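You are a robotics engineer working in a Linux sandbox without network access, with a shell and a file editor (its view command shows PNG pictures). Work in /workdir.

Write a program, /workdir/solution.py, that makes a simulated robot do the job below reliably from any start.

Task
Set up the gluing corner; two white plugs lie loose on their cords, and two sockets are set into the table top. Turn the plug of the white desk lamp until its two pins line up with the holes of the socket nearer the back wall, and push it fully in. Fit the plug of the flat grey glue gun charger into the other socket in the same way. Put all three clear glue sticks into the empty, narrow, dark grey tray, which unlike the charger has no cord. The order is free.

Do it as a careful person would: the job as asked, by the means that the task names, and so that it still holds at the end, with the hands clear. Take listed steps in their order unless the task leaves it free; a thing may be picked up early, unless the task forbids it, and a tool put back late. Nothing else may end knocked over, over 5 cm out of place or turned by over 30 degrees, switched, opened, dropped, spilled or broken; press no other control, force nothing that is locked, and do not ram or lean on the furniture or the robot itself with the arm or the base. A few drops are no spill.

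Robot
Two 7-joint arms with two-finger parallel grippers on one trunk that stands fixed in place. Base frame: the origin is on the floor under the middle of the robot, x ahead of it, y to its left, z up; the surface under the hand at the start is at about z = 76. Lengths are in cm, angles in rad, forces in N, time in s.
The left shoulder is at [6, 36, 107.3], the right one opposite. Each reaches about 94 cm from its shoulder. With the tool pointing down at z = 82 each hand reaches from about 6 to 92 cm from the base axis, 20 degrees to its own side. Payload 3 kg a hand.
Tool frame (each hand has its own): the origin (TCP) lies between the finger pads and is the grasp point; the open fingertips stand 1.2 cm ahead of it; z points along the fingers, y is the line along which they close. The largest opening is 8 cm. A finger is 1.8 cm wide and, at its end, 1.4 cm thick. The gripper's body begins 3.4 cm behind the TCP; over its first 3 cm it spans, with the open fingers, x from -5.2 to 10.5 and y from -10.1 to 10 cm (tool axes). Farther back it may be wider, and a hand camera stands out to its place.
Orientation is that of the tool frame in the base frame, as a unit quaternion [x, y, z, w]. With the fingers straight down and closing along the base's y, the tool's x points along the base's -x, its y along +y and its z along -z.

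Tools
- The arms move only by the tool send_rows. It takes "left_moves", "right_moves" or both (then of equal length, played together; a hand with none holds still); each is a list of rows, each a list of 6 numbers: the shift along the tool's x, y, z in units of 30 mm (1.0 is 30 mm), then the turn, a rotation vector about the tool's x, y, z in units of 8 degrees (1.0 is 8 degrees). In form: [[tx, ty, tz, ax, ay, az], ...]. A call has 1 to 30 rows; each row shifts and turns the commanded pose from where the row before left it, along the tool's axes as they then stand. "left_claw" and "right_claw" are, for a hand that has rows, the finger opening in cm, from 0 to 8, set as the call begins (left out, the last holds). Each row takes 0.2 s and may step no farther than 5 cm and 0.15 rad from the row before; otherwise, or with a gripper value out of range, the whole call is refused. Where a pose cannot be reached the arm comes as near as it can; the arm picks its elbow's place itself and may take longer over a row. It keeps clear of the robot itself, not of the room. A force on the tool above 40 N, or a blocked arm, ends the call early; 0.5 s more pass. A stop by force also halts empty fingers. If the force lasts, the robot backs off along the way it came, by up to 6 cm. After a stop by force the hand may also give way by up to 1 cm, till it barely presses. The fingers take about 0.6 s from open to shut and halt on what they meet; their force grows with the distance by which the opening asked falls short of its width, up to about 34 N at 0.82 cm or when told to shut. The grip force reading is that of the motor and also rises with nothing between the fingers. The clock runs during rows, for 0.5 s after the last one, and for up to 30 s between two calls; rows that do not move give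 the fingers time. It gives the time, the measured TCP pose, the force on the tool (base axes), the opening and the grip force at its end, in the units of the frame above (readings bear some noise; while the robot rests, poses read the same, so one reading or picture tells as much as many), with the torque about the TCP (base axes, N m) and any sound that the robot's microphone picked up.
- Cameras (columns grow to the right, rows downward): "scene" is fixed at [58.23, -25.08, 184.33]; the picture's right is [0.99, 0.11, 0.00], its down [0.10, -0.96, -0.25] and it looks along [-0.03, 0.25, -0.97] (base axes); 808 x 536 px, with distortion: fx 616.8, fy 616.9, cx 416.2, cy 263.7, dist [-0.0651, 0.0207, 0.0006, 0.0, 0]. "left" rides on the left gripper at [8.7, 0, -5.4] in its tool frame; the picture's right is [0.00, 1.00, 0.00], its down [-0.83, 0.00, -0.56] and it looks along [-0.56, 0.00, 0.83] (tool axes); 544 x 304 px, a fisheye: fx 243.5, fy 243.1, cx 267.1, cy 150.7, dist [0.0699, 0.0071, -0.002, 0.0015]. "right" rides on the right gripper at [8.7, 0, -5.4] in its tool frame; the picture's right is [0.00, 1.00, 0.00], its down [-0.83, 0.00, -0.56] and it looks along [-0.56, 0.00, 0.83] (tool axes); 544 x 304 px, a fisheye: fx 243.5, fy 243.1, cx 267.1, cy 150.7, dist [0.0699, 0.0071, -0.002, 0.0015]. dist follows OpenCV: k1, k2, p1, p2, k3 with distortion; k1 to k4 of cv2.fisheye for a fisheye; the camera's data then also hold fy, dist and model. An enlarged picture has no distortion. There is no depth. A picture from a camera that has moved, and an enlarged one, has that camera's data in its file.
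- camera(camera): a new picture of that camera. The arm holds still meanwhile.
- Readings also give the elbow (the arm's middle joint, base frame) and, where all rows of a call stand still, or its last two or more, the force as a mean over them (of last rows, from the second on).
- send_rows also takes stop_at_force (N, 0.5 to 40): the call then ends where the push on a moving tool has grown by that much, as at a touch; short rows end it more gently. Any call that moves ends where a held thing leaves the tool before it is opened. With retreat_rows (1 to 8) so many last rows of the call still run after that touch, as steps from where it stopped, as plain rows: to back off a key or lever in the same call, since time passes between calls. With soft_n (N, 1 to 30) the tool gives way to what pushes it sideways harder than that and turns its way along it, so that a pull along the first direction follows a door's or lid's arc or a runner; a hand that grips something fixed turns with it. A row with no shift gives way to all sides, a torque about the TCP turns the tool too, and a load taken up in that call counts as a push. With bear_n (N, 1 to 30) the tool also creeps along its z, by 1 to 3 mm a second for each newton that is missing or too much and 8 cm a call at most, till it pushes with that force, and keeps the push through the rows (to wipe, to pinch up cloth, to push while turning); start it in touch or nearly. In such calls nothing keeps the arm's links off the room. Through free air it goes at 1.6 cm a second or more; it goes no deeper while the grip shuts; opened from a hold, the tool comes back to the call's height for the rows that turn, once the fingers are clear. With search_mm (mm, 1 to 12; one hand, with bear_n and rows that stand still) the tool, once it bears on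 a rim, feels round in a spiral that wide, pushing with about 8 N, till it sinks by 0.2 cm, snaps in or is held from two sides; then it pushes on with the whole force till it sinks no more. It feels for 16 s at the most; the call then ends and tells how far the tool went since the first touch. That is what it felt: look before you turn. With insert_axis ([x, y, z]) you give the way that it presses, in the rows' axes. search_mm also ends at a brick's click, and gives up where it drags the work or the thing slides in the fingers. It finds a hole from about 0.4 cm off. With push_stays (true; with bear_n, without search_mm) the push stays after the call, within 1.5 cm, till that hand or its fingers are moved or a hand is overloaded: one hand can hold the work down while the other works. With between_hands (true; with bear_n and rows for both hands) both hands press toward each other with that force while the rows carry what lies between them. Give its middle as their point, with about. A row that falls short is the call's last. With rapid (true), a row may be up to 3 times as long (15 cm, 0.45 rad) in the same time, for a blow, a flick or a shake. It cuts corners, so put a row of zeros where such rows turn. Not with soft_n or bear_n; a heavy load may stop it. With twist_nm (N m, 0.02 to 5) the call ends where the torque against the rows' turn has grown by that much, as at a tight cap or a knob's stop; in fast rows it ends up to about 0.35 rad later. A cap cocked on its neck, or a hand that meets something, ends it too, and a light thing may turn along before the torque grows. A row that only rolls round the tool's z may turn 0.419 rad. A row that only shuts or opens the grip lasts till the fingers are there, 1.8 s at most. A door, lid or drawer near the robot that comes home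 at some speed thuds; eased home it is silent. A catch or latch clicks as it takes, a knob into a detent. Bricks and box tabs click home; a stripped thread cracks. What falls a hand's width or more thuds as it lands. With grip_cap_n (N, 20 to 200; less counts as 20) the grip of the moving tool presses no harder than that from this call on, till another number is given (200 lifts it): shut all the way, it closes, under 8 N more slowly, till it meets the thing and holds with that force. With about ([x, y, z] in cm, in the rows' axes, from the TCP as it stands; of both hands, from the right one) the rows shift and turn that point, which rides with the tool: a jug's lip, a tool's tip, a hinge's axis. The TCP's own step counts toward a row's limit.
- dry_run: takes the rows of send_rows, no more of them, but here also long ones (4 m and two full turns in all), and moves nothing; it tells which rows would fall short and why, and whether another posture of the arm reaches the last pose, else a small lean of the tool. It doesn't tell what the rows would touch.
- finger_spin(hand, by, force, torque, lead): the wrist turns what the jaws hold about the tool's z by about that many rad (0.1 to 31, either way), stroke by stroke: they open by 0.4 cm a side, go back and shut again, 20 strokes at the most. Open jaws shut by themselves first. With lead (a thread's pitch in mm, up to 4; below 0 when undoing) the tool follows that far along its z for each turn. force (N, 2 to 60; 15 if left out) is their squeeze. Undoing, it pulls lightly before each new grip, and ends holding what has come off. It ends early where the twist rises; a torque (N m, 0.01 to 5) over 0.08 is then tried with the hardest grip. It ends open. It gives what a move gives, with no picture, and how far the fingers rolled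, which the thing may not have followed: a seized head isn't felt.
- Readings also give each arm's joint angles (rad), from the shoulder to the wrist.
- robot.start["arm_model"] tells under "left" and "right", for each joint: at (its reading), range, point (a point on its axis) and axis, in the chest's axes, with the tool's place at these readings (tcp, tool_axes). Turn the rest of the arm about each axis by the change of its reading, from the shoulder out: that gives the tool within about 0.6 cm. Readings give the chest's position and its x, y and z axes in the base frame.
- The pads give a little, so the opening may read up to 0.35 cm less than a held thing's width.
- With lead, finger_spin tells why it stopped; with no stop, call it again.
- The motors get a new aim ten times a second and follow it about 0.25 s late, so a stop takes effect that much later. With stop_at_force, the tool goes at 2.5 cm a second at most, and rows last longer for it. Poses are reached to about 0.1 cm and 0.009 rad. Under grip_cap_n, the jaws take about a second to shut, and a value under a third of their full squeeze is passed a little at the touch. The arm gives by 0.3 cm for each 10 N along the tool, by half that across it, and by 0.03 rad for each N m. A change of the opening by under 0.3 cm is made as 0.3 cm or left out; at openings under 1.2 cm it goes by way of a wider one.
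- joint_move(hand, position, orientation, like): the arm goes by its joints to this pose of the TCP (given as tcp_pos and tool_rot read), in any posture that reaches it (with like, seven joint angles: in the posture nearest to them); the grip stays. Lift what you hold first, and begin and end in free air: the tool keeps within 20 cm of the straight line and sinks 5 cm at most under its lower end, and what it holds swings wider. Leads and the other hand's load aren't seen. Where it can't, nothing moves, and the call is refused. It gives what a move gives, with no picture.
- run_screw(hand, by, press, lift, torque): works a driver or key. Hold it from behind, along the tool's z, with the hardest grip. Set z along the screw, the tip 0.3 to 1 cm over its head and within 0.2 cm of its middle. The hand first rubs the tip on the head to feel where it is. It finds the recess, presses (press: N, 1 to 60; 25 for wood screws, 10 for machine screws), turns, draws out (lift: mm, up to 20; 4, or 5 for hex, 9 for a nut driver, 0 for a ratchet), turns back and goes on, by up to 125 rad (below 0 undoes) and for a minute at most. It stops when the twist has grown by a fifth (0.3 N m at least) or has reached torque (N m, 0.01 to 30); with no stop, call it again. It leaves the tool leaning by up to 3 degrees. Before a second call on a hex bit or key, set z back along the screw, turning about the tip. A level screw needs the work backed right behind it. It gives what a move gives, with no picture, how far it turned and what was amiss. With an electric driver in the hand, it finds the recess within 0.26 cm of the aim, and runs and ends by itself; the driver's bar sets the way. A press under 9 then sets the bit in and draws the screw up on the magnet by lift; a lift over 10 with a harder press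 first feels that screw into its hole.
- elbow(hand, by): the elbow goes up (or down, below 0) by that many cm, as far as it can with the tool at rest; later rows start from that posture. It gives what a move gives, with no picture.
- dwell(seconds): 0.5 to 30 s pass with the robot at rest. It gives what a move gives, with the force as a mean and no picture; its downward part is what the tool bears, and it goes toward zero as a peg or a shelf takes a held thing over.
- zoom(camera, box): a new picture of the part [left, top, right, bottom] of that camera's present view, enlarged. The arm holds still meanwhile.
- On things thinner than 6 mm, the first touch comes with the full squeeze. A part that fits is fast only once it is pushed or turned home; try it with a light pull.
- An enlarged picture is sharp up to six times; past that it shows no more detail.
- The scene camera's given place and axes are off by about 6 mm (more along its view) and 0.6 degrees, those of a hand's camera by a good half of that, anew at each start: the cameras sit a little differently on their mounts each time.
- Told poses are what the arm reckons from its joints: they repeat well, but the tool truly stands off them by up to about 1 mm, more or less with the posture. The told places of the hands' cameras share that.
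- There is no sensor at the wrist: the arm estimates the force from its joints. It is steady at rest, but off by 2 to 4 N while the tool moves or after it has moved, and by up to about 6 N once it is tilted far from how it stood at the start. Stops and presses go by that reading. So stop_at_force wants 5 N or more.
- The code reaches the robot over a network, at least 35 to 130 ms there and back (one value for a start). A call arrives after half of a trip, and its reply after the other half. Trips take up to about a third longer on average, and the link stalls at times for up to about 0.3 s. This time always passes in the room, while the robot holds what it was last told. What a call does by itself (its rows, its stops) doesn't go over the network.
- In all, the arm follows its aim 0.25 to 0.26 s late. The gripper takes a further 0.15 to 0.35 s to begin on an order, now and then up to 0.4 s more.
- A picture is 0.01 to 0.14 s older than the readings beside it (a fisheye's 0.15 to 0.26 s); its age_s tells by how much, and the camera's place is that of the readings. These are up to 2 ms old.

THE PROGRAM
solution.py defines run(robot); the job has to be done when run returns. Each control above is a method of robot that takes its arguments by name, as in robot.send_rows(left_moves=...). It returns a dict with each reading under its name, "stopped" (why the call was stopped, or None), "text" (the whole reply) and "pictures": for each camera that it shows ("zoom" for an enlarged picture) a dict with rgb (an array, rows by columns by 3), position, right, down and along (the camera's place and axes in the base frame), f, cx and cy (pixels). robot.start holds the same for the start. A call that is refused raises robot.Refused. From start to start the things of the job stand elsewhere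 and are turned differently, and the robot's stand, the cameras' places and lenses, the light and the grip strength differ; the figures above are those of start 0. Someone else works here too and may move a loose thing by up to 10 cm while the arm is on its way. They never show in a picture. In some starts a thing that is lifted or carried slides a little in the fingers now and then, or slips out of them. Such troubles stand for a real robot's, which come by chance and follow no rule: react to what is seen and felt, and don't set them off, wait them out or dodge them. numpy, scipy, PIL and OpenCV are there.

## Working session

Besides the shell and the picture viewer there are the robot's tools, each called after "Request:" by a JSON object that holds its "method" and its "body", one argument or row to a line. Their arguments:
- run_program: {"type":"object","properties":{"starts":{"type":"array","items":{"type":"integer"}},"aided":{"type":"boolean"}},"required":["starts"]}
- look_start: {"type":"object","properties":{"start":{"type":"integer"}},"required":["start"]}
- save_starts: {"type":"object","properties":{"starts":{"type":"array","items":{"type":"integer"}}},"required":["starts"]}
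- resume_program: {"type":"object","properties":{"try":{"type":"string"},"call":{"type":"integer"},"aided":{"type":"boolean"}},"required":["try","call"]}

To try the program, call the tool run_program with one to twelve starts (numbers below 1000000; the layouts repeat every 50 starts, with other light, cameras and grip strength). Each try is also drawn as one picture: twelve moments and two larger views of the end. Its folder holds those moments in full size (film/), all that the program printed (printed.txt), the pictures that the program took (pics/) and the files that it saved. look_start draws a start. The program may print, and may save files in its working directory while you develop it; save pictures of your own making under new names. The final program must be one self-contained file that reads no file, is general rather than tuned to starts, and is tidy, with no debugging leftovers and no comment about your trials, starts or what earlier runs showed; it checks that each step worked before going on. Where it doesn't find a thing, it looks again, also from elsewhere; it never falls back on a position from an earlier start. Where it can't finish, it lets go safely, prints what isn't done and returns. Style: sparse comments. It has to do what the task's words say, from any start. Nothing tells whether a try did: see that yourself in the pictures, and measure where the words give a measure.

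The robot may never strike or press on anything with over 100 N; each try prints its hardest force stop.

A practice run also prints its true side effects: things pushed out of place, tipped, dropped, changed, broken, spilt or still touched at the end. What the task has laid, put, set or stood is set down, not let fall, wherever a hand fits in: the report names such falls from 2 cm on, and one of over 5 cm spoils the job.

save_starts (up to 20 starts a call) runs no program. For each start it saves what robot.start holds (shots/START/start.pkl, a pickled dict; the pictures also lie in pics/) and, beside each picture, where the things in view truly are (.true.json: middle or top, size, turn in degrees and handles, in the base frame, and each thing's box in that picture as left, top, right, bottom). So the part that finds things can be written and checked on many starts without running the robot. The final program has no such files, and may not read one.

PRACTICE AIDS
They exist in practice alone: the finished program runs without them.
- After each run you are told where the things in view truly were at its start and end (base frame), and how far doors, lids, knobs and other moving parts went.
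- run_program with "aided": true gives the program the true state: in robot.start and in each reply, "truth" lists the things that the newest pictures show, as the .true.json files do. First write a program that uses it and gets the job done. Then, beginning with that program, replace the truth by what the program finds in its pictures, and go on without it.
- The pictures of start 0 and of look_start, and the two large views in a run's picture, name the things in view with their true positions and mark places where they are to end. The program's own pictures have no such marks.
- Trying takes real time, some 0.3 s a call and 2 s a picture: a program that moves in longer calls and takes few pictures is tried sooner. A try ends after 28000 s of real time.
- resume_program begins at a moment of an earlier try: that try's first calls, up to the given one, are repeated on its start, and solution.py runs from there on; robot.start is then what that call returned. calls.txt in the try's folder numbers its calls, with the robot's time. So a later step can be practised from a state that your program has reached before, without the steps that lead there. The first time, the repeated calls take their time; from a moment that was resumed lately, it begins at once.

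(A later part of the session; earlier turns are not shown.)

```bash
cd /workdir && cat src/h_plan.py src/i_scene.py
```

```text
# ---------------------------------------------------------------- planning

BLOCKED = 50.0
HOVER = 7.0
TRANSIT_Z = TABLE_Z + 17


class Block:
    """An upright box, its upright edges rounded, that the arms keep clear of."""

    def __init__(self, pose, low, high, rounding=0.0):
        self.pose = Pose(pose.world(np.add(low, high) / 2), pose.frame)
        self.half, self.rounding = np.subtract(high, low) / 2, rounding

    def distance(self, points):
        x, y, z = np.moveaxis(np.abs(self.pose.local(points)) - self.half, -1, 0)
        x, y = x + self.rounding, y + self.rounding
        flat = np.hypot(np.maximum(x, 0), np.maximum(y, 0)) + np.minimum(np.maximum(x, y), 0) - self.rounding
        return np.hypot(np.maximum(flat, 0), np.maximum(z, 0)) + np.minimum(np.maximum(flat, z), 0)


def clearance(blocks, centres, radii):
    """The least gap between each set of spheres and the table or a block."""
    gaps = centres[..., 2] - TABLE_Z
    for block in blocks:
        gaps = np.minimum(gaps, block.distance(centres))
    return gaps - radii


def hand_cost(blocks, centres, frames, gap, load=None):
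    """Grows as the hand comes near something, and is huge where it would touch."""
    balls, radii, body = hand_spheres(gap)
    if load is not None:
        balls = np.concatenate([np.broadcast_to(balls, (len(load), *balls.shape)), load[..., :3]], 1)
        radii = np.concatenate([radii, load[0, :, 3]])
    gaps = clearance(blocks, balls @ inv(frames) + centres[:, None], radii)
    return crowding(gaps[:, :body].min(1), 1.5) + crowding(gaps[:, body:].min(1), 0.4)


def crowding(gap, wanted):
    return 2 * np.maximum(1 - gap / wanted, 0) ** 2 + (gap < 0) * (BLOCKED - 20 * gap)


def play(chain, joints, paths, blocks, gap, load=None):
    """Runs paths through the arm model; returns their costs and the postures they end in."""
    effort, risk, miss = np.zeros((3, len(paths)))
    for leg, (a, b) in enumerate(zip(paths.swapaxes(0, 1)[:-1], paths.swapaxes(0, 1)[1:])):
        for point in np.linspace(a, b, step_count(a, b, 4.0, 0.22) + 1)[1:]:
            frames, before = waypoint_frame(point), joints
            joints, error = chain.track(joints, point[:, :3], frames)
            effort += np.abs(joints - before) @ [1, 1, 1, 1, 0.6, 0.6, 0.4]
            miss = np.maximum(miss, error)
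            if leg:
                cost = hand_cost(blocks, point[:, :3], frames, gap, load if leg < paths.shape[1] - 2 else None)
                risk = np.maximum(risk, cost + crowding(clearance(blocks, *chain.links(joints)).min(1), 2.5))
    limit = np.minimum(joints - chain.low, chain.high - joints).min(1)
    return 0.1 * effort + risk + 6 * np.maximum(0.25 - limit, 0) + (miss > 0.4) * (BLOCKED + miss), joints


def both_ways(turn):
    turn = wrap(turn)
    return turn, turn - 2 * np.pi * np.where(turn < 0, -1, 1)


def wrist_change(chain, starts, ends):
    """Roughly how far the last joint turns between two waypoints."""
    swing = bearing(ends[..., :3] - chain.shoulder) - bearing(starts[..., :3] - chain.shoulder)
    return wrap(swing) - (ends[..., 5] - starts[..., 5])


def routes(chain, joints, starts, goals, heights, blocks, gap, load=None):
    """The best way from each start to its goal: up, across and down. Returns costs, postures, paths.

    An empty hand may turn either way round; a loaded one turns as its goal says."""
    options, extra = [], []
    turns = goals[:, 5] - starts[:, 5]
    turns = both_ways(turns) if load is None else [turns]
    for turn, (rank, height), inward in itertools.product(turns, enumerate(heights), (0, 1)):
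        end = goals.copy()
        end[:, 5] = starts[:, 5] + turn
        up, over = starts.copy(), end.copy()
        up[:, 2] = np.maximum(starts[:, 2], height)
        over[:, 2] = np.maximum(end[:, 2], height)
        via = (up + over) / 2
        if inward:
            out = via[:, :2] - chain.shoulder[:2]
            via[:, :2] = chain.shoulder[:2] + unit(out) * np.clip(norm(out) - 6, 45, 62 if load is None else 90)[:, None]
            via[:, 5] = over[:, 5] if load is None else via[:, 5]
        options.append(np.stack([starts, up, via, over, end], 1))
        extra.append(np.full(len(starts), 0.3 * rank + 0.3 * inward))
    paths, costs = np.concatenate(options), np.concatenate(extra)
    owner = np.tile(np.arange(len(starts)), len(options))
    ends = joints[owner]
    likely = chain.overturn(ends[:, 6] + wrist_change(chain, paths[:, 0], paths[:, -1])) < 1.0
    costs[~likely] = np.inf
    if likely.any():
        played, ends[likely] = play(chain, ends[likely], paths[likely], blocks, gap,
                                    None if load is None else load[owner[likely]])
        costs[likely] += played
    best = costs.reshape(len(options), -1).argmin(0) * len(starts) + np.arange(len(starts))
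    return costs[best], ends[best], paths[best]


class Goal(Pose):
    """A place for a thing and the turn that leads there.

    A plug's goal has the seat that it leads to and, if the plug is pivoted there, the way the tool's x must face."""

    def __init__(self, pose, cost, turn, seat=None, facing=(0, 0, 0)):
        super().__init__(pose.centre, pose.frame)
        self.cost, self.turn, self.seat, self.facing = cost, turn, seat, np.array(facing, float)


def goals_at(thing, pose, cost=0.0):
    turns = both_ways(bearing(pose.frame[:, 0]) - bearing(thing.frame[:, 0]))
    return [Goal(pose, cost + 0.1 * turn ** 2, turn) for turn in turns]


def gathered(things, *names):
    return [np.array([getattr(thing, name) for thing in things], float) for name in names]


class Handling:
    """How a kind of thing is held: grasps in its own frame, finger openings, covering spheres, carrying heights."""

    def __init__(self, grasps, opening, release, spheres, lifts):
        self.grasps, self.opening, self.release = grasps, opening, release
        self.spheres, self.lifts = np.array(spheres, float), lifts

    def load(self, centres, frames):
        """The covering spheres in the tool frames of these grasps."""
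        balls = (self.spheres[:, :3] - centres[:, None]) @ frames
        return np.concatenate([balls, np.broadcast_to(self.spheres[:, 3:], (*balls.shape[:2], 1))], -1)


def tip_depth(pitch):
    """How far the fingertips reach below the TCP when the tool leans."""
    return 1.2 * np.cos(pitch) + 0.9 * abs(np.sin(pitch))


def pinches(axes, pitches, offsets, offset_cost, height):
    """Grasps along level axes of a thing, the TCP's height given by lean and offset; their score is a cost."""
    return [Pose(heading(axis) * offset + UP * height(pitch, offset), tool_frame(axis + flip, pitch),
                 1.5 * pitch ** 2 + offset_cost * abs(offset) ** 3)
            for axis in np.radians(axes) for flip in (0, np.pi) for pitch in np.radians(pitches) for offset in offsets]


PLUG_SPHERES = [(0, 0, 0, 2.3), (0, 0, -2.2, 0.9), (0, -2.8, 0.15, 0.5)]
PLUG = Handling(pinches([90], (-30, -20, -10, 0, 10, 18, 25, 32, 39, 45, 51), (-1.5, -1.1, -0.6, 0, 0.6, 1.1, 1.5),
                        1.5, lambda pitch, offset: 0.7 - 0.25 * abs(offset)), 5.8, 4.8, PLUG_SPHERES, (82.5, 85.5))
PLUG_CORNERS = Handling(pinches([32, 45, 57, 90, 123, 135, 148], (0, 20, 32, 42, 52), (-1.0, 0, 1.0),
                                1.0, lambda pitch, offset: 0.4), 7.0, 7.0, PLUG_SPHERES, (80.5, 83.5))
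STICK = Handling(pinches([0], (-15, 0, 15, 30, 42), (-3.5, -2, 0, 2, 3.5), 0.06,
                         lambda pitch, offset: tip_depth(pitch) - 0.22),
                 2.6, 1.2, [(x, 0, 0, 0.4) for x in (-4.7, -2.3, 2.3, 4.7)], (81.3, 85.0, 92.0))
CHARGER = Handling(pinches([0], (-15, 0, 15, 30, 42), (-3.5, -2, 0, 2, 3.5), 0.04,
                           lambda pitch, offset: tip_depth(pitch) - 0.5),
                   8.0, 7.8, [(x, y, 0, 1.0) for x in (-5, 0, 5) for y in (-2.4, 2.4)], (80.5, 83.5))
LEANS = np.radians(np.arange(-24, 46, 3.0))


def stretch_cost(spare):
    cost = 2 * np.maximum(1 - spare / 4, 0) ** 2 + 6 * np.maximum(1 - spare / 0.9, 0) ** 2
    return np.where(spare > -0.2, cost, np.inf)


def standing_cost(arm, blocks, centres, frames, gap):
    costs = stretch_cost(arm.chain.spare_reach(centres, frames))
    costs[frames[:, 2, 2] > -0.5] = np.inf
    near = costs < BLOCKED
    if near.any():
        costs[near] += hand_cost(blocks, centres[near], frames[near], gap)
    return costs


def lean_costs(arm, blocks, points, facing):
    """The tool's frames for all leans, facing one way, and the cost of each at each of some close points."""
    frames = tool_frame(np.full(len(LEANS), bearing(facing)), LEANS)
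    room = hand_cost(blocks, np.tile(points.mean(0), (len(LEANS), 1)), frames, PLUG.release)
    return frames, 1.5 * LEANS ** 2 + room + stretch_cost(arm.chain.spare_reach(points[:, None], frames))


def placings(arm, blocks, handling, grasps, starts, goals):
    """For each grasp, held at its start, and each goal: the cost of being there and the tool's waypoint."""
    centres, frames, costs, turns, facings = gathered(goals, "centre", "frame", "cost", "turn", "facing")
    grasp_centres, grasp_frames = gathered(grasps, "centre", "frame")
    centres, frames = centres + turned(frames, grasp_centres[:, None]), frames @ grasp_frames[:, None]
    places = waypoint(centres, frames)
    places[..., 5] = starts[:, 5:] + turns + wrap(places[..., 5] - starts[:, 5:] - turns)
    wrist = arm.joints[6] + wrist_change(arm.chain, arm.point, starts)
    middle = (arm.chain.low[6] + arm.chain.high[6]) / 2
    wrist = (middle + wrap(wrist - middle))[:, None] + wrist_change(arm.chain, starts[:, None], places)
    costs = np.where((dot(frames[..., 0], facings) >= 0) & (arm.chain.overturn(wrist) < 0.7), costs, np.inf)
    for k, goal in enumerate(goals):
        if goal.facing.any():
            costs[:, k] += lean_costs(arm, blocks, goal.seat.world(grasp_centres), goal.facing)[1].min(1)
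    open_ = costs < BLOCKED
    costs[open_] += standing_cost(arm, blocks, centres[open_] + 0.4 * UP, frames[open_], handling.release)
    return costs, places


def pairings(arm, blocks, handling, thing, goals, skew=0.0):
    """The grasps that can be taken, with their waypoints, and their costs and waypoints at each goal."""
    centres, frames, costs = gathered(handling.grasps, "centre", "frame", "score")
    centres, frames = thing.world(centres), yawed(skew) @ thing.frame @ frames
    costs += standing_cost(arm, blocks, centres, frames, handling.opening)
    open_ = np.flatnonzero(costs < BLOCKED)
    if not len(open_):
        return [], np.zeros((0, 6)), np.zeros((0, len(goals))), None
    grasps, picks = [handling.grasps[k] for k in open_], waypoint(centres[open_], frames[open_])
    there, places = placings(arm, blocks, handling, grasps, picks, goals)
    return grasps, picks, costs[open_, None] + there, places


Plan = collections.namedtuple("Plan", "cost arm handling grasp skew goal")


def plan_move(arms, blocks, handling, thing, goals, skews=(0.0,), limit=BLOCKED):
    """The best plan for moving a thing, or None. Fingers that close at a skew turn the thing square."""
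    best = Plan(limit, None, None, None, None, None)
    for skew, arm in itertools.product(skews, arms):
        grasps, picks, costs, places = pairings(arm, blocks, handling, thing, goals, skew)
        costs = costs + 20 * skew ** 2 + (skew != 0)
        order = np.argsort(costs, axis=None)
        for first in range(0, min(240, len(order)), 40):
            g, k = np.unravel_index(order[first:first + 40], costs.shape)
            hopeful = costs[g, k] + 0.5 < best.cost
            if not hopeful.any():
                break
            g, k = g[hopeful], k[hopeful]
            used, which = np.unique(g, return_inverse=True)
            coming, joints, _ = plan_travel(arm, blocks, picks[used], handling.opening)
            total = costs[g, k] + coming[which]
            open_ = total < best.cost
            if not open_.any():
                continue
            g, k = g[open_], k[open_]
            load = handling.load(*gathered([grasps[i] for i in g], "centre", "frame"))
            total = total[open_] + routes(arm.chain, joints[which[open_]], picks[g], places[g, k], handling.lifts,
                                          blocks, handling.release, load)[0]
            i = total.argmin()
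            if total[i] < best.cost:
                best = Plan(total[i], arm, handling, grasps[g[i]], skew, goals[k[i]])
    return best if best.arm else None


def plan_carry(arm, blocks, handling, grasp, goals):
    """The best goal for a thing that is held, and the path of the tool there."""
    (costs,), (ends,) = placings(arm, blocks, handling, [grasp], arm.point[None], goals)
    k = np.argsort(costs)[:32]
    k = k[costs[k] < BLOCKED]
    if not len(k):
        return None, None
    load = np.repeat(handling.load(grasp.centre[None], grasp.frame[None]), len(k), 0)
    ways, _, paths = routes(arm.chain, np.tile(arm.joints, (len(k), 1)), np.tile(arm.point, (len(k), 1)),
                            ends[k], handling.lifts, blocks, handling.release, load)
    best = (costs[k] + ways).argmin()
    if costs[k[best]] + ways[best] > 20: dump("carry", joints=arm.joints, name=arm.name, tool=arm.pose, path=paths[best], load=load[0], blocks=[(b.pose, b.half, b.rounding) for b in blocks])  # dbg
    note("carry cost", costs[k[best]], ways[best], "turn", np.degrees(paths[best, -1, 5] - paths[best, 0, 5]))  # dbg
    return (goals[k[best]], paths[best]) if costs[k[best]] + ways[best] < BLOCKED else (None, None)


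def plan_press(arm, blocks, point):
    """The tool's pose with its shut fingertips on a point, and the place of their lowest edge in its frame."""
    azimuths, leans = (part.ravel() for part in np.meshgrid(np.arange(24) * np.pi / 12, np.radians(np.arange(-20, 61, 10))))
    frames, tips = tool_frame(azimuths, leans), np.stack([-0.8 * np.sign(leans), 0 * leans, 0 * leans + 1.2], -1)
    centres = point - turned(frames, tips)
    costs = leans ** 2 + standing_cost(arm, blocks, centres - 0.5 * UP, frames, 0.0)
    k = np.argsort(costs)[:40]
    costs = costs[k] + plan_travel(arm, blocks, waypoint(centres[k] + 3 * UP, frames[k]), 0.0)[0]
    best = k[costs.argmin()]
    return (Pose(centres[best], frames[best]), tips[best]) if costs.min() < BLOCKED else (None, None)


def plan_travel(arm, blocks, targets, gap):
    """Costs, end postures and paths of the empty hand going to each of these waypoints."""
    near = norm((targets[:, :3] - arm.pose.centre)[:, :2]).min() < 6
    heights = (TABLE_Z + 9, TRANSIT_Z) if near else (TRANSIT_Z, TRANSIT_Z + 9)
    return routes(arm.chain, np.tile(arm.joints, (len(targets), 1)), np.tile(arm.point, (len(targets), 1)),
                  targets, heights, blocks, gap)


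# ---------------------------------------------------------------- the scene

PLUGS = ("lamp", "charger")
CABINET_Z = TABLE_Z + 12


class Survey(list):
    """Pictures from one camera, to which a closer one is added where they show a place badly."""

    def __init__(self, camera, views):
        super().__init__(views)
        self.camera = camera

    def showing(self, point, radius, detail=0.1):
        def margin(view):
            px = view.project(point)
            return min(np.minimum(px, view.size - px).min() * view.pixel(point), radius)
        view = max(self, key=lambda view: margin(view) - 20 * view.pixel(point))
        if margin(view) < min(radius, margin(self[0]) - 1) or view.pixel(point) > detail:
            if margin(self[0]) > 0 and self.camera:
                view = self.camera.zoom(point, radius)
                self.append(view)
        return view


def flat_gap(pose, half, points):
    """Level distance of points from a thing's footprint."""
    return box_distance(((points - pose.centre) @ yawed(bearing(pose.frame[:, 0])))[..., :2], half[:2])


class Scene:
    """What is known of the table: its frame lies at the far socket, x toward the wall."""

    def __init__(self, table):
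        self.place(table)
        self.tray = None
        self.devices, self.plugs, self.cords, self.windings, self.sticks = {}, {}, {}, {}, []
        self.homes, self.mirages = {}, []

    def place(self, table):
        self.table = table
        self.sockets = {"lamp": table, "charger": Pose(table.world([-SOCKET_SPACING, 0, 0]), table.frame)}

    def seated(self, name):
        return name in self.homes and self.plugs.get(name) is self.homes[name]

    def area(self):
        """Points spread over the part of the table where the work lies."""
        u, v = np.meshgrid(np.arange(-76, 9, 2.0), np.arange(-12, 63, 2.0))
        return self.table.world(np.stack([u, v, 0 * u], -1)[(u < -24) | (v < 35)])

    def on_table(self, points, margin):
        u, v, _ = np.moveaxis(self.table.local(points), -1, 0)
        return (u > -72 - margin) & (u < 7.5 + margin) & (v > -8 - margin) & ((u < -22) | (v < 35))

    def outlet(self, name):
        return self.devices[name].world(OUTLET[name]) if name in self.devices else None

    def blocks(self, *without):
        table = self.table
        blocks = [Block(table, (8.5, -100, -5), (30, 100, 100)),
                  Block(table, (-37, -100, -50), (10, -14.5, 12)),
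                  Block(table, (-9, -50, 0), (9, -19, 40)),
                  Block(table, (-16, 37, -1), (8, 75, 13)),
                  Block(table, (-61, 55.5, -1), (-52, 73, 13))]
        blocks += [Block(socket, (-4.2, -4.2, -1), (4.2, 4.2, 0)) for socket in self.sockets.values()]
        if "lamp" in self.devices:
            lamp = self.devices["lamp"]
            blocks += [Block(lamp, (-8, -8, 0), (8, 8, 3.0), 8), Block(lamp, (-1.6, -1.6, 0), (1.6, 1.6, 42), 1.6),
                       Block(lamp, (-3, -32, 33), (12, 3, 45))]
        if "charger" in self.devices and "charger" not in without:
            blocks.append(Block(self.devices["charger"], -CHARGER_HALF, CHARGER_HALF + [0, 0, 0.3]))
        if self.tray and "tray" not in without:
            blocks.append(Block(self.tray, -TRAY_HALF, TRAY_HALF))
        return blocks + [Block(plug, (-1.8, -2.8, -3), PLUG_HALF, 0.5) for name, plug in self.plugs.items()
                         if name + " plug" not in without]

    def floor(self, points):
        """The height of what a plug would stand on at these places."""
        plates = np.min([flat_gap(socket, PLATE_HALF, points) for socket in self.sockets.values()], 0)
        return np.where(plates < 0, PLATE_Z, TABLE_Z)

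    def doubt(self, thing):
        """How often a closer look has shown nothing at this thing's place."""
        return sum(norm((thing.centre - place)[:2]) < 2.5 for place in self.mirages)

    def vacant(self, blocks, point, radius):
        point = np.r_[point[:2], TABLE_Z + 0.5]
        return self.on_table(point, -radius) and min(block.distance(point) for block in blocks) > radius

    def read_furniture(self, views):
        top = table_view(views, self.table, TABLE_Z + 1, 0.2)
        boxes = box_candidates(top, self.on_table(top.grid(), 2))
        trays = [fit_rims(views.showing(box.centre, 8), box, TRAY_RIMS, 1.0) for box in boxes[:2]
                 if box.dark > 0.45 and box.score > 0.5]
        self.tray = next((tray for tray in trays if tray.score > 0.2), None)
        self.devices = {}
        for floor, across in ((TABLE_Z, (-14, 45)), (CABINET_Z, (-45, -10))):
            top = table_view(views, self.table, floor + 2, 0.2, (-50, 9), across)
            lamp = find_lamp(top)
            if lamp and "lamp" not in self.devices:
                self.devices["lamp"] = lamp
        chargers = [fit_charger(views.showing(box.centre, 8), box) for box in boxes if box.dark < 0.55]
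        note("boxes", [(round(float(b.score), 2), round(float(b.dark), 2)) for b in boxes], [t.score for t in trays], [c.score for c in chargers])  # dbg
        charger = max(chargers, key=lambda charger: charger.score, default=None)
        if charger and charger.score > 0.8:
            self.devices["charger"] = charger

    def plugs_in(self, views):
        """What looks like a plug in the overhead pictures; a seated one is given its seat's pose."""
        top = table_view(views, self.table, TABLE_Z + 3.3, 0.12, (-62, 9), (-14, 38))
        for name, socket in self.sockets.items():
            if name in self.homes and fit_plugged(views.showing(socket.centre, 5), socket).score < 0.22:
                del self.homes[name]
        found = list(self.homes.values())
        for guess in plug_candidates(top, self.on_table(top.grid(), 3), 7):
            if all(norm((guess.centre - other.centre)[:2]) > 2.5 for other in found):
                plug = fit_plug(views.showing(guess.centre, 4), guess.centre, 0.8, self.floor)
                if plug.score > 0.25 and all(norm(plug.centre - other.centre) > 2.5 for other in found):
                    found.append(Pose(plug.centre, plug.frame, plug.score + 0.5 * guess.score - 0.15 * self.doubt(plug)))
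        found = sorted(found, key=lambda plug: -plug.score)[:4]
        return [plug for plug in found if plug.score > found[0].score - 0.45]

    def read_plugs(self, views):
        """Finds the plugs and tells them apart by following their cords."""
        found = self.plugs_in(views)
        top = table_view(views, self.table, TABLE_Z + 1, 0.08, (-66, 9), (-14, 40))
        maps, grid = cord_maps(top), top.grid()
        covered = ~self.on_table(grid, -0.5)
        if "charger" in self.devices:
            covered |= flat_gap(self.devices["charger"], CHARGER_HALF, grid) < 0.4
        for plug in found:
            covered |= flat_gap(plug, PLUG_HALF, views[0].at_height(grid, plug.centre[2])) < 0.6
        options = {name: [(-21.0, None, None)] for name in PLUGS}
        for plug in found:
            steps = trace_cord(top, maps, covered, plug.world(SLEEVE_END), -plug.frame[:, 1], 25)
            for name in PLUGS:
                outlet = self.outlet(name)
                score, path = (-10.0, np.zeros((0, 3))) if outlet is None else cord_to(
                    steps, views[0].at_height(outlet, top.origin[2]), CORD_LENGTH[name])
                score = max(score, -15) + 25 * (min(plug.score, 0.95) - 0.85) - 5 * max(self.drag(name, plug) - 5, 0)
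                if name in self.plugs and norm((plug.centre - self.plugs[name].centre)[:2]) < 2.5:
                    score += 3 + (plug is self.homes.get(name)) * (8 if len(self.homes) == 1 else 100)
                options[name].append((score, plug, path))
        note("plugs", [(self.table.local(p.centre)[:2].round().tolist(), round(p.score, 2), round(a[0], 1), round(b[0], 1), len(a[2]) / 2, len(b[2]) / 2) for p, a, b in zip(found, options["lamp"][1:], options["charger"][1:])])  # dbg
        pair = max((pair for pair in itertools.product(*options.values())
                    if pair[0][1] is None or pair[0][1] is not pair[1][1]), key=lambda pair: pair[0][0] + pair[1][0])
        self.plugs = {name: plug for name, (_, plug, _) in zip(PLUGS, pair) if plug}
        self.cords = {name: path for name, (_, plug, path) in zip(PLUGS, pair) if plug}
        for name, plug in self.plugs.items():
            way = np.concatenate([[-plug.frame[:, 1]], self.cords[name] - plug.centre])
            self.windings[name] = wrap(np.diff(bearing(way))).sum()
        note("windings", {k: round(np.degrees(w)) for k, w in self.windings.items()})  # dbg

    def winding(self, name, plug, goal=None):
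        """How far the cord runs round its plug, from the sleeve on, now or after the move to a goal."""
        outlet = self.outlet(name)
        if outlet is None:
            return 0.0
        known, chord = self.windings[name], bearing(outlet - plug.centre)
        winding = known + wrap(chord - bearing(plug.frame[:, 0]) + np.pi / 2 - known)
        return winding + (0 if goal is None else wrap(bearing(outlet - goal.centre) - chord) - goal.turn)

    def drag(self, name, plug):
        """How far the cord would have to drag its device for the plug to stand at this pose."""
        outlet = self.outlet(name)
        return 0.0 if outlet is None else max(norm(plug.world([0, -5.3, 0]) - outlet) + 2.5 - CORD_LENGTH[name], 0)

    def bare(self, points):
        """Where nothing known lies on the table."""
        free = self.on_table(points, 1.0)
        things = [(self.tray, TRAY_HALF), (self.devices.get("charger"), CHARGER_HALF)]
        things += [(plug, PLUG_HALF + 1) for plug in self.plugs.values()]
        things += [(socket, PLATE_HALF) for socket in self.sockets.values()]
        for thing, half in things:
            if thing:
                free &= flat_gap(thing, half, points) > 0.7
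        if "lamp" in self.devices:
            free &= norm((points - self.devices["lamp"].centre)[..., :2]) > 9.5
        cords = np.concatenate([np.zeros((1, 3)), *self.cords.values()])
        return free & (cKDTree(cords[:, :2]).query(points[..., :2], distance_upper_bound=2)[0] > 1.2)

    def sticks_in(self, top, views, count):
        """Likely sticks lying in a top view, the surest first."""
        sticks = []
        for guess in stick_candidates(top, self.bare(top.grid()), np.radians(np.arange(0, 180, 2.5)), count):
            stick = fit_stick(views.showing(guess.centre, 7), guess)
            line = stick.world(np.outer(np.arange(-4, 5), [1, 0, 0]))
            stick.score *= min(guess.score / 0.55, 1) * min(self.bare(line).mean() + 0.35, 1) * 0.7 ** self.doubt(stick)
            if self.tray and flat_gap(self.tray, TRAY_HALF, line).max() < 2.2:
                stick.score *= 0.6
            sticks.append(stick)
        note("sticks", [(self.table.local(s.centre)[:2].round(1).tolist(), round(float(s.score), 2)) for s in sticks])  # dbg
        return sorted((stick for stick in sticks if stick.score > 0.45), key=lambda stick: -stick.score)

    def read_sticks(self, views):
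        top = table_view(views, self.table, TABLE_Z + STICK_RADIUS, 0.1, (-76, -24), (-12, 64))
        self.sticks = self.sticks_in(top, views, 8)
```

```bash
cd /workdir && cat src/j_job.py
```

```text
# ---------------------------------------------------------------- the job

PIN_ENDS = np.array([0, 0, -2.9])
AT_EDGE = np.array([-4.75, 0, -0.45])
STICK_COUNT = 3


def tool_error(arm, target):
    return norm(arm.pose.centre - target.centre), norm(rotvec(arm.pose.frame.T @ target.frame))


def squared(plug):
    """The plug without a roll that is too small to be measured."""
    x = plug.frame[:, 0]
    roll = np.clip(np.arcsin(x[2]), -0.12, 0.12)
    return Pose(plug.centre, rot(unit(np.cross(UP, x)) * roll) @ plug.frame, plug.score)


class Load:
    """A thing in a hand: its pose in the tool frame, and where it was picked up."""

    def __init__(self, plan, held, blocks):
        self.arm, self.handling, self.held, self.blocks = plan.arm, plan.handling, held, blocks
        self.origin, self.wrist = self.pose, self.arm.joints[6]

    @property
    def pose(self):
        return self.arm.pose.carrying(self.held)

    def tool_at(self, pose):
        return pose.carrying(self.held.inverse())

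    def route(self, goals):
        goal, path = plan_carry(self.arm, self.blocks, self.handling, self.held.inverse(), goals)
        if not goal:
            raise Setback("the thing cannot be carried there in this grasp")
        return goal, path

    def carry(self, path, height, shift=0.0):
        """Follows a planned path, but ends above its goal."""
        path = path.copy()
        path[-1, :3] += height * UP + shift
        path[-2, :2], path[-2, 2] = path[-1, :2], max(path[-2:, 2])
        if not self.arm.follow(path, pace=0.6):
            raise Setback("the thing slipped or was held back")


class Job:
    def __init__(self, robot):
        self.rig = Rig(robot)
        self.scene = self.load = None
        self.stowed, self.failures = 0, collections.Counter()
        self.handlings = {name: copy.deepcopy(PLUG) for name in PLUGS}
        self.bad_windings = {name: [] for name in PLUGS}

    # -- getting about

    def travel(self, arm, target, claw=None, without=()):
        gap = arm.gap if claw is None else claw
        costs, _, paths = plan_travel(arm, self.scene.blocks(*without), waypoint(target.centre, target.frame)[None], gap)
        note("travel", arm.name, target.centre, costs[0])  # dbg
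        if costs[0] >= BLOCKED:
            raise Setback("there is no clear way for the arm")
        if not arm.follow(paths[0], claw):
            raise Setback("the arm met something on its way")

    def park(self, arm, again=True):
        """Takes an arm to a place where it hides little from the overhead camera."""
        spots = [(40, 48, 106), (30, 56, 106), (42, 34, 108), (24, 62, 104), (48, 58, 108), (32, 40, 108)]
        targets = np.array([(x, arm.side * y, z, 0, 0, np.pi + arm.side * 0.26) for x, y, z in spots])
        costs, joints, paths = plan_travel(arm, self.scene.blocks(), targets, arm.gap)
        centres, radii = arm.chain.links(joints)
        centres = np.concatenate([centres, targets[:, None, :3] + 6 * UP], 1)
        eye = self.rig.overhead.wide.position
        rays = unit(self.scene.area() - eye)
        offside = norm(np.cross((centres - eye)[:, :, None], rays))
        hidden = (offside < np.r_[radii + 1, 11][:, None]).any(1).mean(1)
        best = (costs + 60 * hidden + 0.1 * np.arange(len(spots))).argmin()
        if costs[best] > 5 or hidden[best] > 0.02: note("park", arm.name, best, costs, hidden)  # dbg
        if norm(targets[best, :3] - arm.pose.centre) > 1.5 and (costs[best] >= BLOCKED or not arm.follow(paths[best])):
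            if again:
                arm.unwind()
                self.park(arm, False)

    def settle(self, arm, target):
        for _ in range(2):
            if norm(arm.pose.centre - target.centre) > 0.08 or tool_error(arm, target)[1] > 0.015:
                arm.go(target.centre, target.frame, pace=0.5)

    # -- looking

    def find_table(self):
        camera = self.rig.overhead
        for attempt in range(3):
            for guess in table_candidates([camera.picture()])[:1 + attempt]:
                view = camera.zoom(guess.world([-SOCKET_SPACING / 2, 0, 0]), 17)
                far, near = (fit_socket(view, socket, 1.2) for socket in Scene(guess).sockets.values())
                note("table", guess.score, far.score, near.score)  # dbg
                if min(far.score, near.score) > 0.25 and far.score + near.score > 0.85:
                    self.scene = Scene(Pose(far.centre, yawed(bearing(far.centre - near.centre))))
                    return
            for arm in self.rig.arms:
                arm.go([38 - 4 * attempt, arm.side * (46 + 8 * attempt), 108])
        raise Setback("the sockets cannot be seen")

    def measure_sockets(self):
        """Places the sockets by the hand camera, and corrects the overhead camera by them."""
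        arm, scene = self.rig.arms[0], self.scene
        middle = scene.table.world([-SOCKET_SPACING / 2, 0, 0])
        out = bearing(middle - arm.chain.shoulder)
        self.travel(arm, Pose(middle - 9 * heading(out) + 18 * UP, tool_frame(out + np.pi, -0.35)), 6.0)
        arm.camera.calibrate()
        found = [fit_socket(arm.camera.zoom(socket.centre, 8), socket, 3.0) for socket in scene.sockets.values()]
        note("sockets", [s.score for s in found])  # dbg
        check("socket", found[0].centre), check("socket", found[1].centre)  # dbg
        if min(socket.score for socket in found) < 0.3:
            return
        camera = self.rig.overhead
        seen = camera.present().project([socket.centre for socket in scene.sockets.values()])
        real = np.array([socket.centre for socket in found])
        scale = np.array([0.6, 0.6, 1.0, 0.01, 0.01, 0.01])

        def misfit(x):
            view = camera.wide.corrected(*np.split(x * scale, 2))
            return np.r_[(view.project(real) - seen).ravel() * view.pixel(middle) / 0.1, x]

        camera.shift, camera.turn = np.split(optimize.least_squares(misfit, np.zeros(6)).x * scale, 2)
        frame = yawed(bearing(real[0] - real[1]))
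        scene.place(Pose(real.mean(0) + frame[:, 0] * SOCKET_SPACING / 2, frame))

    def survey(self):
        for arm in self.rig.arms:
            self.park(arm)
        camera = self.rig.overhead
        views = Survey(camera, camera.tiles(self.scene.area(), 0.08))
        self.scene.read_furniture(views)
        self.scene.read_plugs(views)
        for name, plug in self.scene.plugs.items(): check(name + " plug", plug.world([0, 0, -0.95]), plug.frame)  # dbg
        if self.stowed < STICK_COUNT:
            self.scene.read_sticks(views)
        dump("survey", views=list(views), scene=self.scene)  # dbg

    def look_at_plug(self, arm, plug):
        arm.camera.calibrate()
        view = arm.camera.zoom(plug.centre, 6)
        dump("plug", view=view, plug=plug, scene=self.scene)  # dbg
        found = fit_plug(view, plug.centre, 1.6, self.scene.floor, bearing(plug.frame[:, 0]))
        for socket in self.scene.sockets.values():
            if norm((socket.centre - plug.centre)[:2]) < 2:
                plugged = fit_plugged(view, socket)
                found = plugged if plugged.score > found.score - 0.05 else found
        note("plug seen", found.centre - plug.centre, found.score, np.degrees(found.tilt))  # dbg
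        check("plug", found.world([0, 0, -0.95]), found.frame)  # dbg
        if found.score < 0.3:
            self.scene.mirages.append(plug.centre)
            raise Setback("the plug is not where it was")
        return squared(found)

    def look_at_held_plug(self):
        arm, held = self.load.arm, self.load.held
        if not 3.1 < arm.gap < 3.9:
            raise Setback("the plug is not squarely in the fingers")
        view = arm.camera.zoom(self.load.pose.centre, 3.8)
        floor = float(self.scene.floor(self.load.pose.centre)) + 0.1
        dump("held", view=view, tool=arm.pose, held=held, floor=floor, gap=arm.gap)  # dbg
        self.load.held = fit_held_plug(view, arm.pose, held, floor)
        note("held", self.load.held.centre, "was", held.centre, np.degrees(rotvec(self.load.held.frame @ held.frame.T)), self.load.held.score)  # dbg
        check("plug", self.load.pose.world([0, 0, -0.95]), self.load.pose.frame)  # dbg

    def look_at_stick(self, arm, stick):
        arm.camera.calibrate()
        views = Survey(None, [arm.camera.zoom(stick.centre, 10)])
        dump("stick", view=views[0], stick=stick, scene=self.scene)  # dbg
        top = TopView(views, stick.centre, 0.0, (-11, 11), (-11, 11), 0.1)
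        found = [other for other in self.scene.sticks_in(top, views, 3) if segment_gap(other, stick) < 2]
        if not found:
            self.scene.mirages.append(stick.centre)
            raise Setback("the glue stick is not where it was")
        check("stick", found[0].centre, found[0].frame)  # dbg
        return found[0]

    # -- handling

    def take(self, thing, choose, look, without=()):
        """Goes over a thing, looks at it again and grasps it; returns the plan."""
        looked = False
        for _ in range(4):
            plan = choose(thing)
            if plan is None:
                raise Setback("no grasp was found")
            arm, tool = plan.arm, thing.carrying(plan.grasp)
            tool.frame = yawed(plan.skew) @ tool.frame
            note("plan", arm.name, plan.cost, "grasp", plan.grasp.centre, np.degrees(np.arcsin(plan.grasp.frame[2, 0])), "skew", np.degrees(plan.skew), "goal", self.scene.table.local(plan.goal.centre), "turn", np.degrees(plan.goal.turn))  # dbg
            shift, turn = tool_error(arm, tool.raised(HOVER))
            if looked and shift < 3 and turn < 0.5:
                break
            for other in self.rig.arms:
                if other is not arm and other.pose.centre[2] < TABLE_Z + 27:
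                    self.park(other)
            self.travel(arm, tool.raised(HOVER), plan.handling.opening, without)
            thing, looked = look(arm, thing), True
        else:
            raise Setback("the thing keeps moving")
        arm.go(tool.centre + 3 * UP, tool.frame, plan.handling.opening)
        reached = arm.go(tool.centre, tool.frame, pace=0.4, stop_at_force=12)
        if not reached and arm.pose.centre[2] > tool.centre[2] + 0.5:
            raise Setback("the fingers came down on something")
        arm.grip(0)
        self.load = Load(plan, arm.pose.inverse().carrying(tool.carrying(plan.grasp.inverse())),
                         self.scene.blocks(*without))
        return plan

    def let_go(self):
        load, self.load = self.load, None
        load.arm.grip(load.handling.release)
        load.arm.go(load.arm.pose.centre + HOVER * UP, pace=0.5)

    def set_down(self, goals):
        """Leaves the thing in hand on the table, at the best of some places."""
        _, path = self.load.route(goals)
        self.load.carry(path, 0.8)
        self.load.arm.go(path[-1, :3], pace=0.3, stop_at_force=10)
        self.let_go()

    def recover(self):
        """Puts back what a hand still holds, and lifts the hands off the table."""
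        load = self.load
        if load and load.arm.gap > 0.25:
            arm = load.arm
            if norm(load.pose.centre - load.origin.centre) > 0.5:
                back = min(goals_at(load.pose, load.origin), key=lambda goal: abs(arm.joints[6] - load.wrist - goal.turn))
                try:
                    return self.set_down([back])
                except Setback:
                    arm.go(arm.pose.centre + (load.origin.centre - load.pose.centre)[2] * UP, pace=0.3, stop_at_force=10)
            self.let_go()
        self.load = None
        for arm in self.rig.arms:
            if arm.pose.centre[2] < TABLE_Z + 8:
                arm.go(arm.pose.centre + HOVER * UP, pace=0.5)

    # -- plugs

    def plug_goals(self, name, plug):
        """The ways for a plug into its socket: upright, a little aslant, or pivoted at the plate's edge first."""
        scene, goals = self.scene, []
        socket = scene.sockets[name]
        outward, across, _ = socket.frame.T
        for quarter in (np.pi / 2, -np.pi / 2):
            seat = Pose(socket.world(SEATED), socket.frame @ yawed(quarter), 1.0)

            def pitched(pitch, pins):
                frame = rot(-across * pitch) @ seat.frame
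                return Pose(pins - frame @ PIN_ENDS, frame)

            for way in goals_at(plug, seat, 0.4 * scene.drag(name, seat)):
                winding = scene.winding(name, plug, way)
                cost = way.cost + 2.5 * max(abs(winding) - 1.9, 0) ** 2
                cost += 8 * sum(abs(winding - bad) < 1 for bad in self.bad_windings[name])
                goals += [Goal(pitched(pitch, seat.world(PIN_ENDS)), cost + 20 * abs(pitch), way.turn, seat)
                          for pitch in (0, -0.09, 0.09)]
                goals += [Goal(pitched(pitch, socket.world(AT_EDGE)), cost + 3.5, way.turn, seat, facing)
                          for facing in (outward, -outward) for pitch in (0.25, 0.52)]
        return goals

    def handier_goals(self, arm, blocks, name, plug):
        """Places near a plug where it can be grasped squarely, even if its cord draws it part of the way back."""
        shifts = [np.zeros(3)] + [far * heading(way) for far in (3, 6, 9) for way in np.arange(8) * np.pi / 4]
        moves = sorted(itertools.product(shifts, np.radians(np.arange(-90, 91, 30))),
                       key=lambda move: norm(move[0]) + 4 * abs(move[1]))
        goals = []
        for shift, turn in moves:
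            poses = [Pose(plug.centre + share * shift, yawed(share * turn) @ plug.frame) for share in (0.55, 1)]
            if self.scene.drag(name, poses[1]) > 1 or not self.scene.vacant(blocks, poses[1].centre, 3.0):
                continue
            costs = []
            for pose in poses:
                if sum(costs) < BLOCKED:
                    costs.append(pairings(arm, blocks, PLUG, pose, self.plug_goals(name, pose))[2].min(initial=np.inf))
            if sum(costs) < BLOCKED:
                goals.append(Goal(poses[1], np.mean(costs) + 0.3 * norm(shift) + abs(turn) + 8, turn))
                if len(goals) == 24:
                    break
        return goals

    def plan_plug(self, blocks, name, plug):
        arms = self.rig.arms[:1]
        skews = np.radians([0, -11, 11, -22, 22])
        plan = plan_move(arms, blocks, self.handlings[name], plug, self.plug_goals(name, plug), skews)
        if plan and plan.cost < 22:
            return plan
        goals = self.handier_goals(arms[0], blocks, name, plug)
        return goals and plan_move(arms, blocks, PLUG_CORNERS, plug, goals, limit=plan.cost if plan else BLOCKED) or plan

    def connect(self, name):
        """Takes a plug to its socket and pushes it home."""
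        scene, own = self.scene, (name + " plug",)
        blocks = scene.blocks(*own)
        plan = self.take(squared(scene.plugs[name]), lambda plug: self.plan_plug(blocks, name, plug),
                         self.look_at_plug, own)
        arm, load = plan.arm, self.load
        if plan.handling is PLUG_CORNERS:
            return self.set_down([plan.goal])
        plan.grasp.score += 2
        self.look_at_held_plug()
        if norm(load.held.centre) > 2.2:
            raise Setback("the fingers hold the plug too near its edge")
        arm.go(arm.pose.centre + 2.5 * UP, pace=0.5)
        for _ in range(6):
            self.look_at_held_plug()
            goal, path = load.route(self.plug_goals(name, load.pose))
            scene.windings[name] = scene.winding(name, load.pose, goal)
            note("winding", np.degrees(scene.windings[name]), "pivot" if goal.facing.any() else "seat", "tilt", np.degrees(goal.tilt), "drag", scene.drag(name, goal))  # dbg
            if goal.facing.any():
                self.pivot(scene.sockets[name], goal, path)
            elif self.align(scene.sockets[name], goal, path) and self.insert(name, goal.seat):
                return
            arm.go(arm.pose.centre + 3 * UP, pace=0.3)
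        raise Setback("the pins do not find the holes")

    def pivot(self, socket, goal, path):
        """Turns the plug in the fingers: the plate's edge holds its pins back while the hand moves over them."""
        load, arm = self.load, self.load.arm
        load.carry(path, 2)
        self.look_at_held_plug()
        grasp, upright = load.held.inverse(), goal.seat.frame
        frames, costs = lean_costs(arm, load.blocks, goal.seat.world([grasp.centre]), goal.facing)
        start, end, slanted = arm.pose.frame, frames[costs.argmin()], load.pose.frame
        shares = np.linspace(0, 1, 7)[:, None]
        plugs = rot(shares * rotvec(upright @ slanted.T)) @ slanted
        pins = socket.world(AT_EDGE) + np.minimum(3 * shares, 1) * 0.7 * socket.frame[:, 0]
        path = waypoint(pins + plugs @ (grasp.centre - PIN_ENDS), rot(shares * rotvec(end @ start.T)) @ start)
        path = np.concatenate([[arm.point], path])
        path[:, 5] = np.unwrap(path[:, 5])
        arm.follow(path, pace=0.3)
        arm.nudge(np.zeros(3)); note("pivoted", arm.force, arm.pose.centre - path[-1, :3], "lean", np.degrees(np.arcsin([start[2, 0], end[2, 0]])))  # dbg
        load.held = arm.pose.inverse().carrying(Pose(arm.pose.centre - upright @ grasp.centre, upright))
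        arm.go(arm.pose.centre - 1.0 * socket.frame[:, 0], pace=0.3)

    def align(self, socket, goal, path):
        """Brings the pins just over the holes, as the hand camera sees both; False if the plug slipped too far."""
        load, arm = self.load, self.load.arm
        planned = load.tool_at(goal)
        lens = planned.world(arm.camera.place) - goal.centre
        ahead, lift = unit(lens * [1, 1, 0]), 5.0
        shadow = max(dot(lens, ahead) + (2 - dot(lens, ahead)) * (lens[2] + lift + 1.2) / (lens[2] + z) for z in (-1.2, 1.2))
        load.carry(path, lift, -ahead * np.clip(shadow + 2.7, 0, 5))
        view = arm.camera.zoom(socket.centre, 5.5)
        dump("socket", view=view, socket=socket)  # dbg
        found = fit_socket(view, socket, 0.8)
        note("socket seen", found.centre - socket.centre, np.degrees(rotvec(found.frame @ socket.frame.T))[2], found.score)  # dbg
        check("socket", found.centre)  # dbg
        shift = (found.centre - socket.centre) * (found.score > 0.3)
        goal.seat.centre += shift
        for height in (1.5, 0.5):
            self.look_at_held_plug()
            target = load.tool_at(goal)
            if norm(rotvec(target.frame.T @ planned.frame)) > 0.14:
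                return False
            target.frame = rot(rotvec(target.frame @ planned.frame.T) * [0.5, 0.5, 1]) @ planned.frame
            pins = goal.world(PIN_ENDS) + shift + (PIN_LENGTH + height) * UP
            target.centre = pins - target.frame @ load.held.world(PIN_ENDS)
            arm.go(target.centre, target.frame, pace=0.4)
        self.settle(arm, target)
        return True

    def push(self, arm, rest, limit):
        """Pushes down up to a force, giving way sideways, and eases off again; True if something snapped in."""
        aim, give, side, snapped = arm.pose.centre[2], 1 / 60, np.zeros(3), False
        for _ in range(14):
            push = arm.force - rest
            if push[2] > (15 if snapped else limit):
                break
            give *= 0.4 if dot(push, side) < -16 else 1
            side, step = push * [1, 1, 0], np.clip((36 - push[2]) / 30, 0.1, 0.4)
            reply = arm.nudge(np.clip(give * side, -0.2, 0.2) - step * UP)
            aim, snapped = aim - step, snapped or "snap" in reply["text"]
            note("push", arm.pose.centre[2], arm.force - rest, snapped)  # dbg
            if reply["stopped"]:
                return snapped
        arm.nudge((arm.pose.centre[2] - aim) * UP)
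        note("eased", arm.pose.centre[2], arm.force - rest)  # dbg
        return snapped

    def insert(self, name, seat):
        """Feels the pins into the holes and pushes the plug home; False if the holes were missed."""
        scene, load, arm = self.scene, self.load, self.load.arm
        depth = lambda: seat.centre[2] + PIN_LENGTH - load.pose.centre[2]
        arm.nudge(np.zeros(3))
        rest = arm.force
        heard = arm.nudge(-1.6 * UP, stop_at_force=10)["text"]
        note("touch", depth(), arm.force - rest)  # dbg
        if depth() < 0.45:
            heard += arm.send(np.zeros((2, 6)), bear_n=12, search_mm=5, insert_axis=(-UP @ arm.pose.frame).tolist())["text"]
            note("search", depth(), arm.force - rest)  # dbg
        straight = abs(load.held.inverse().centre[1]) < 0.9
        snapped = self.push(arm, rest, 0 if depth() < 0.35 else 33 if straight else 14) or "snap" in heard
        self.look_at_held_plug()
        reached = depth()
        note("end", reached, arm.force - rest, snapped)  # dbg
        if not snapped and reached < 0.5:
            return False
        self.let_go()
        scene.plugs[name] = seat.raised(max(PIN_LENGTH - reached, 0))
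        if (not snapped or reached < PIN_LENGTH - 0.22) and not self.press(arm, name, seat, snapped):
            self.bad_windings[name].append(scene.windings[name])
            raise Setback("the plug does not go fully in")
        scene.plugs[name] = scene.homes[name] = seat
        return True

    def press(self, arm, name, seat, snapped):
        """Pushes a plug that stands in its holes home with the shut fingertips; True if it got there."""
        top = seat.world(SEATED)
        tool, tip = plan_press(arm, self.scene.blocks(name + " plug"), top)
        if not tool:
            raise Setback("the top of the plug is out of reach")
        note("press lean", np.degrees(tool.tilt) - 180)  # dbg
        self.travel(arm, tool.raised(4), 0.0)
        self.settle(arm, tool.raised(PIN_LENGTH + 0.3))
        arm.nudge(np.zeros(3))
        rest = arm.force
        heard = arm.nudge(-(PIN_LENGTH + 0.3) * UP, stop_at_force=10)["text"]
        note("press touch", arm.pose.world(tip) - top, arm.force - rest)  # dbg
        snapped = self.push(arm, rest, 33) or snapped or "snap" in heard
        felt = arm.pose.world(tip)[2] - top[2]
        note("pressed", arm.pose.world(tip) - top, snapped)  # dbg
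        arm.go(arm.pose.centre + 2 * UP, pace=0.5)
        arm.go(arm.pose.centre + 5 * UP, claw=PLUG.opening, pace=0.5)
        seen = fit_plugged(arm.camera.zoom(top, 5), self.scene.sockets[name])
        note("press seen", seen.centre - seat.centre, seen.score); check("plug", seen.world([0, 0, -0.95]), seen.frame)  # dbg
        return seen.score > 0.25 and min(felt, seen.centre[2] - seat.centre[2]) < (0.25 if snapped else 0.12)

    # -- glue sticks

    def tray_goals(self, stick):
        tray = self.scene.tray
        local = [0, (-0.7, 0.7, 0)[self.stowed % 3], -0.3 + 0.75 * (self.stowed > 0)]
        return [goal for turn in (0, np.pi) for goal in goals_at(stick, Pose(tray.world(local), tray.frame @ yawed(turn)))]

    def stow(self, stick):
        scene = self.scene
        blocks = scene.blocks("tray")
        choose = lambda stick: plan_move(self.rig.arms, blocks, STICK, stick, self.tray_goals(stick))
        arm = self.take(stick, choose, self.look_at_stick, ("tray",)).arm
        load = self.load
        if not 0.25 < arm.gap < 1.0:
            raise Setback("the glue stick is not in the fingers")
        load.held.centre[1] = 0
        goal, path = load.route(self.tray_goals(load.pose))
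        load.carry(path, 3.5)
        view = arm.camera.zoom(scene.tray.centre, 11)
        dump("tray", view=view, tray=scene.tray, tool=arm.pose, held=load.held, scene=scene)  # dbg
        tray = fit_rims(view, scene.tray, TRAY_RIMS, 1.5)
        note("tray", tray.centre - scene.tray.centre, tray.score, arm.gap)  # dbg
        check("tray", tray.centre, tray.frame)  # dbg
        check("stick", load.pose.centre, load.pose.frame)  # dbg
        if not stands_out(view, tray, -arm.pose.frame[:, 0]):
            raise Setback("the tray is not where it was")
        target = load.tool_at(tray.carrying(scene.tray.inverse().carrying(goal)))
        scene.tray = tray
        self.settle(arm, target.raised(2.5))
        arm.go(target.centre, target.frame, pace=0.3, stop_at_force=10)
        self.let_go()
        dump("stowed", view=arm.camera.zoom(scene.tray.centre, 9), tray=tray, tool=arm.pose)  # dbg
        self.stowed += 1

    def stow_sticks(self):
        for stick in self.scene.sticks[:STICK_COUNT - self.stowed]:
            self.stow(stick)

    # -- the whole job

    def hindrance(self, name):
        """How much the other plug and its cord are in this one's way."""
        scene = self.scene
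        points = [point for other in scene.plugs if other != name and not scene.seated(other)
                  for point in (scene.plugs[other].centre, *scene.cords[other])]
        gaps = [norm((np.array(points) - place.centre)[:, :2]).min() if points else np.inf
                for place in (scene.sockets[name], scene.plugs[name])]
        return 0.8 * (gaps[0] < 3.5) + 0.5 * (gaps[1] < 3.5)

    def steps(self):
        """What can be done next, each with its rank and name."""
        scene = self.scene
        if self.stowed < STICK_COUNT and scene.sticks and scene.tray:
            yield 0.0, "sticks", self.stow_sticks
        for k, name in enumerate(PLUGS):
            if name in scene.plugs and not scene.seated(name):
                yield 0.1 + 0.1 * k + self.hindrance(name), name, functools.partial(self.connect, name)

    def undone(self):
        left = [f"the {name}'s plug is not in its socket" for name in PLUGS
                if not (self.scene and self.scene.seated(name))]
        return left + ["not all glue sticks are in the tray"] * (self.stowed < STICK_COUNT)

    def work(self):
        self.find_table()
        self.measure_sockets()
        self.survey()
        for _ in range(20):
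            steps = [(rank + 0.6 * self.failures[name], name, act) for rank, name, act in self.steps()
                     if self.failures[name] < 5]
            if not steps:
                break
            _, name, act = min(steps)
            note("STEP", name)  # dbg
            try:
                act()
            except Setback as setback:
                print(f"Setback ({name}): {setback}")
                note("SETBACK", setback)  # dbg
                self.failures[name] += 1
                self.recover()
                if self.failures[name] == 3:
                    for arm in self.rig.arms:
                        arm.unwind()
            self.survey()
        dump("final", view=self.rig.overhead.zoom(self.scene.table.world([-20, 10, 0]), 26))  # dbg


def run(robot):
    job = Job(robot)
    try:
        job.work()
    except Setback as setback:
        print("Giving up:", setback)
        job.recover()
    for line in job.undone():
        print("Not done:", line)
```

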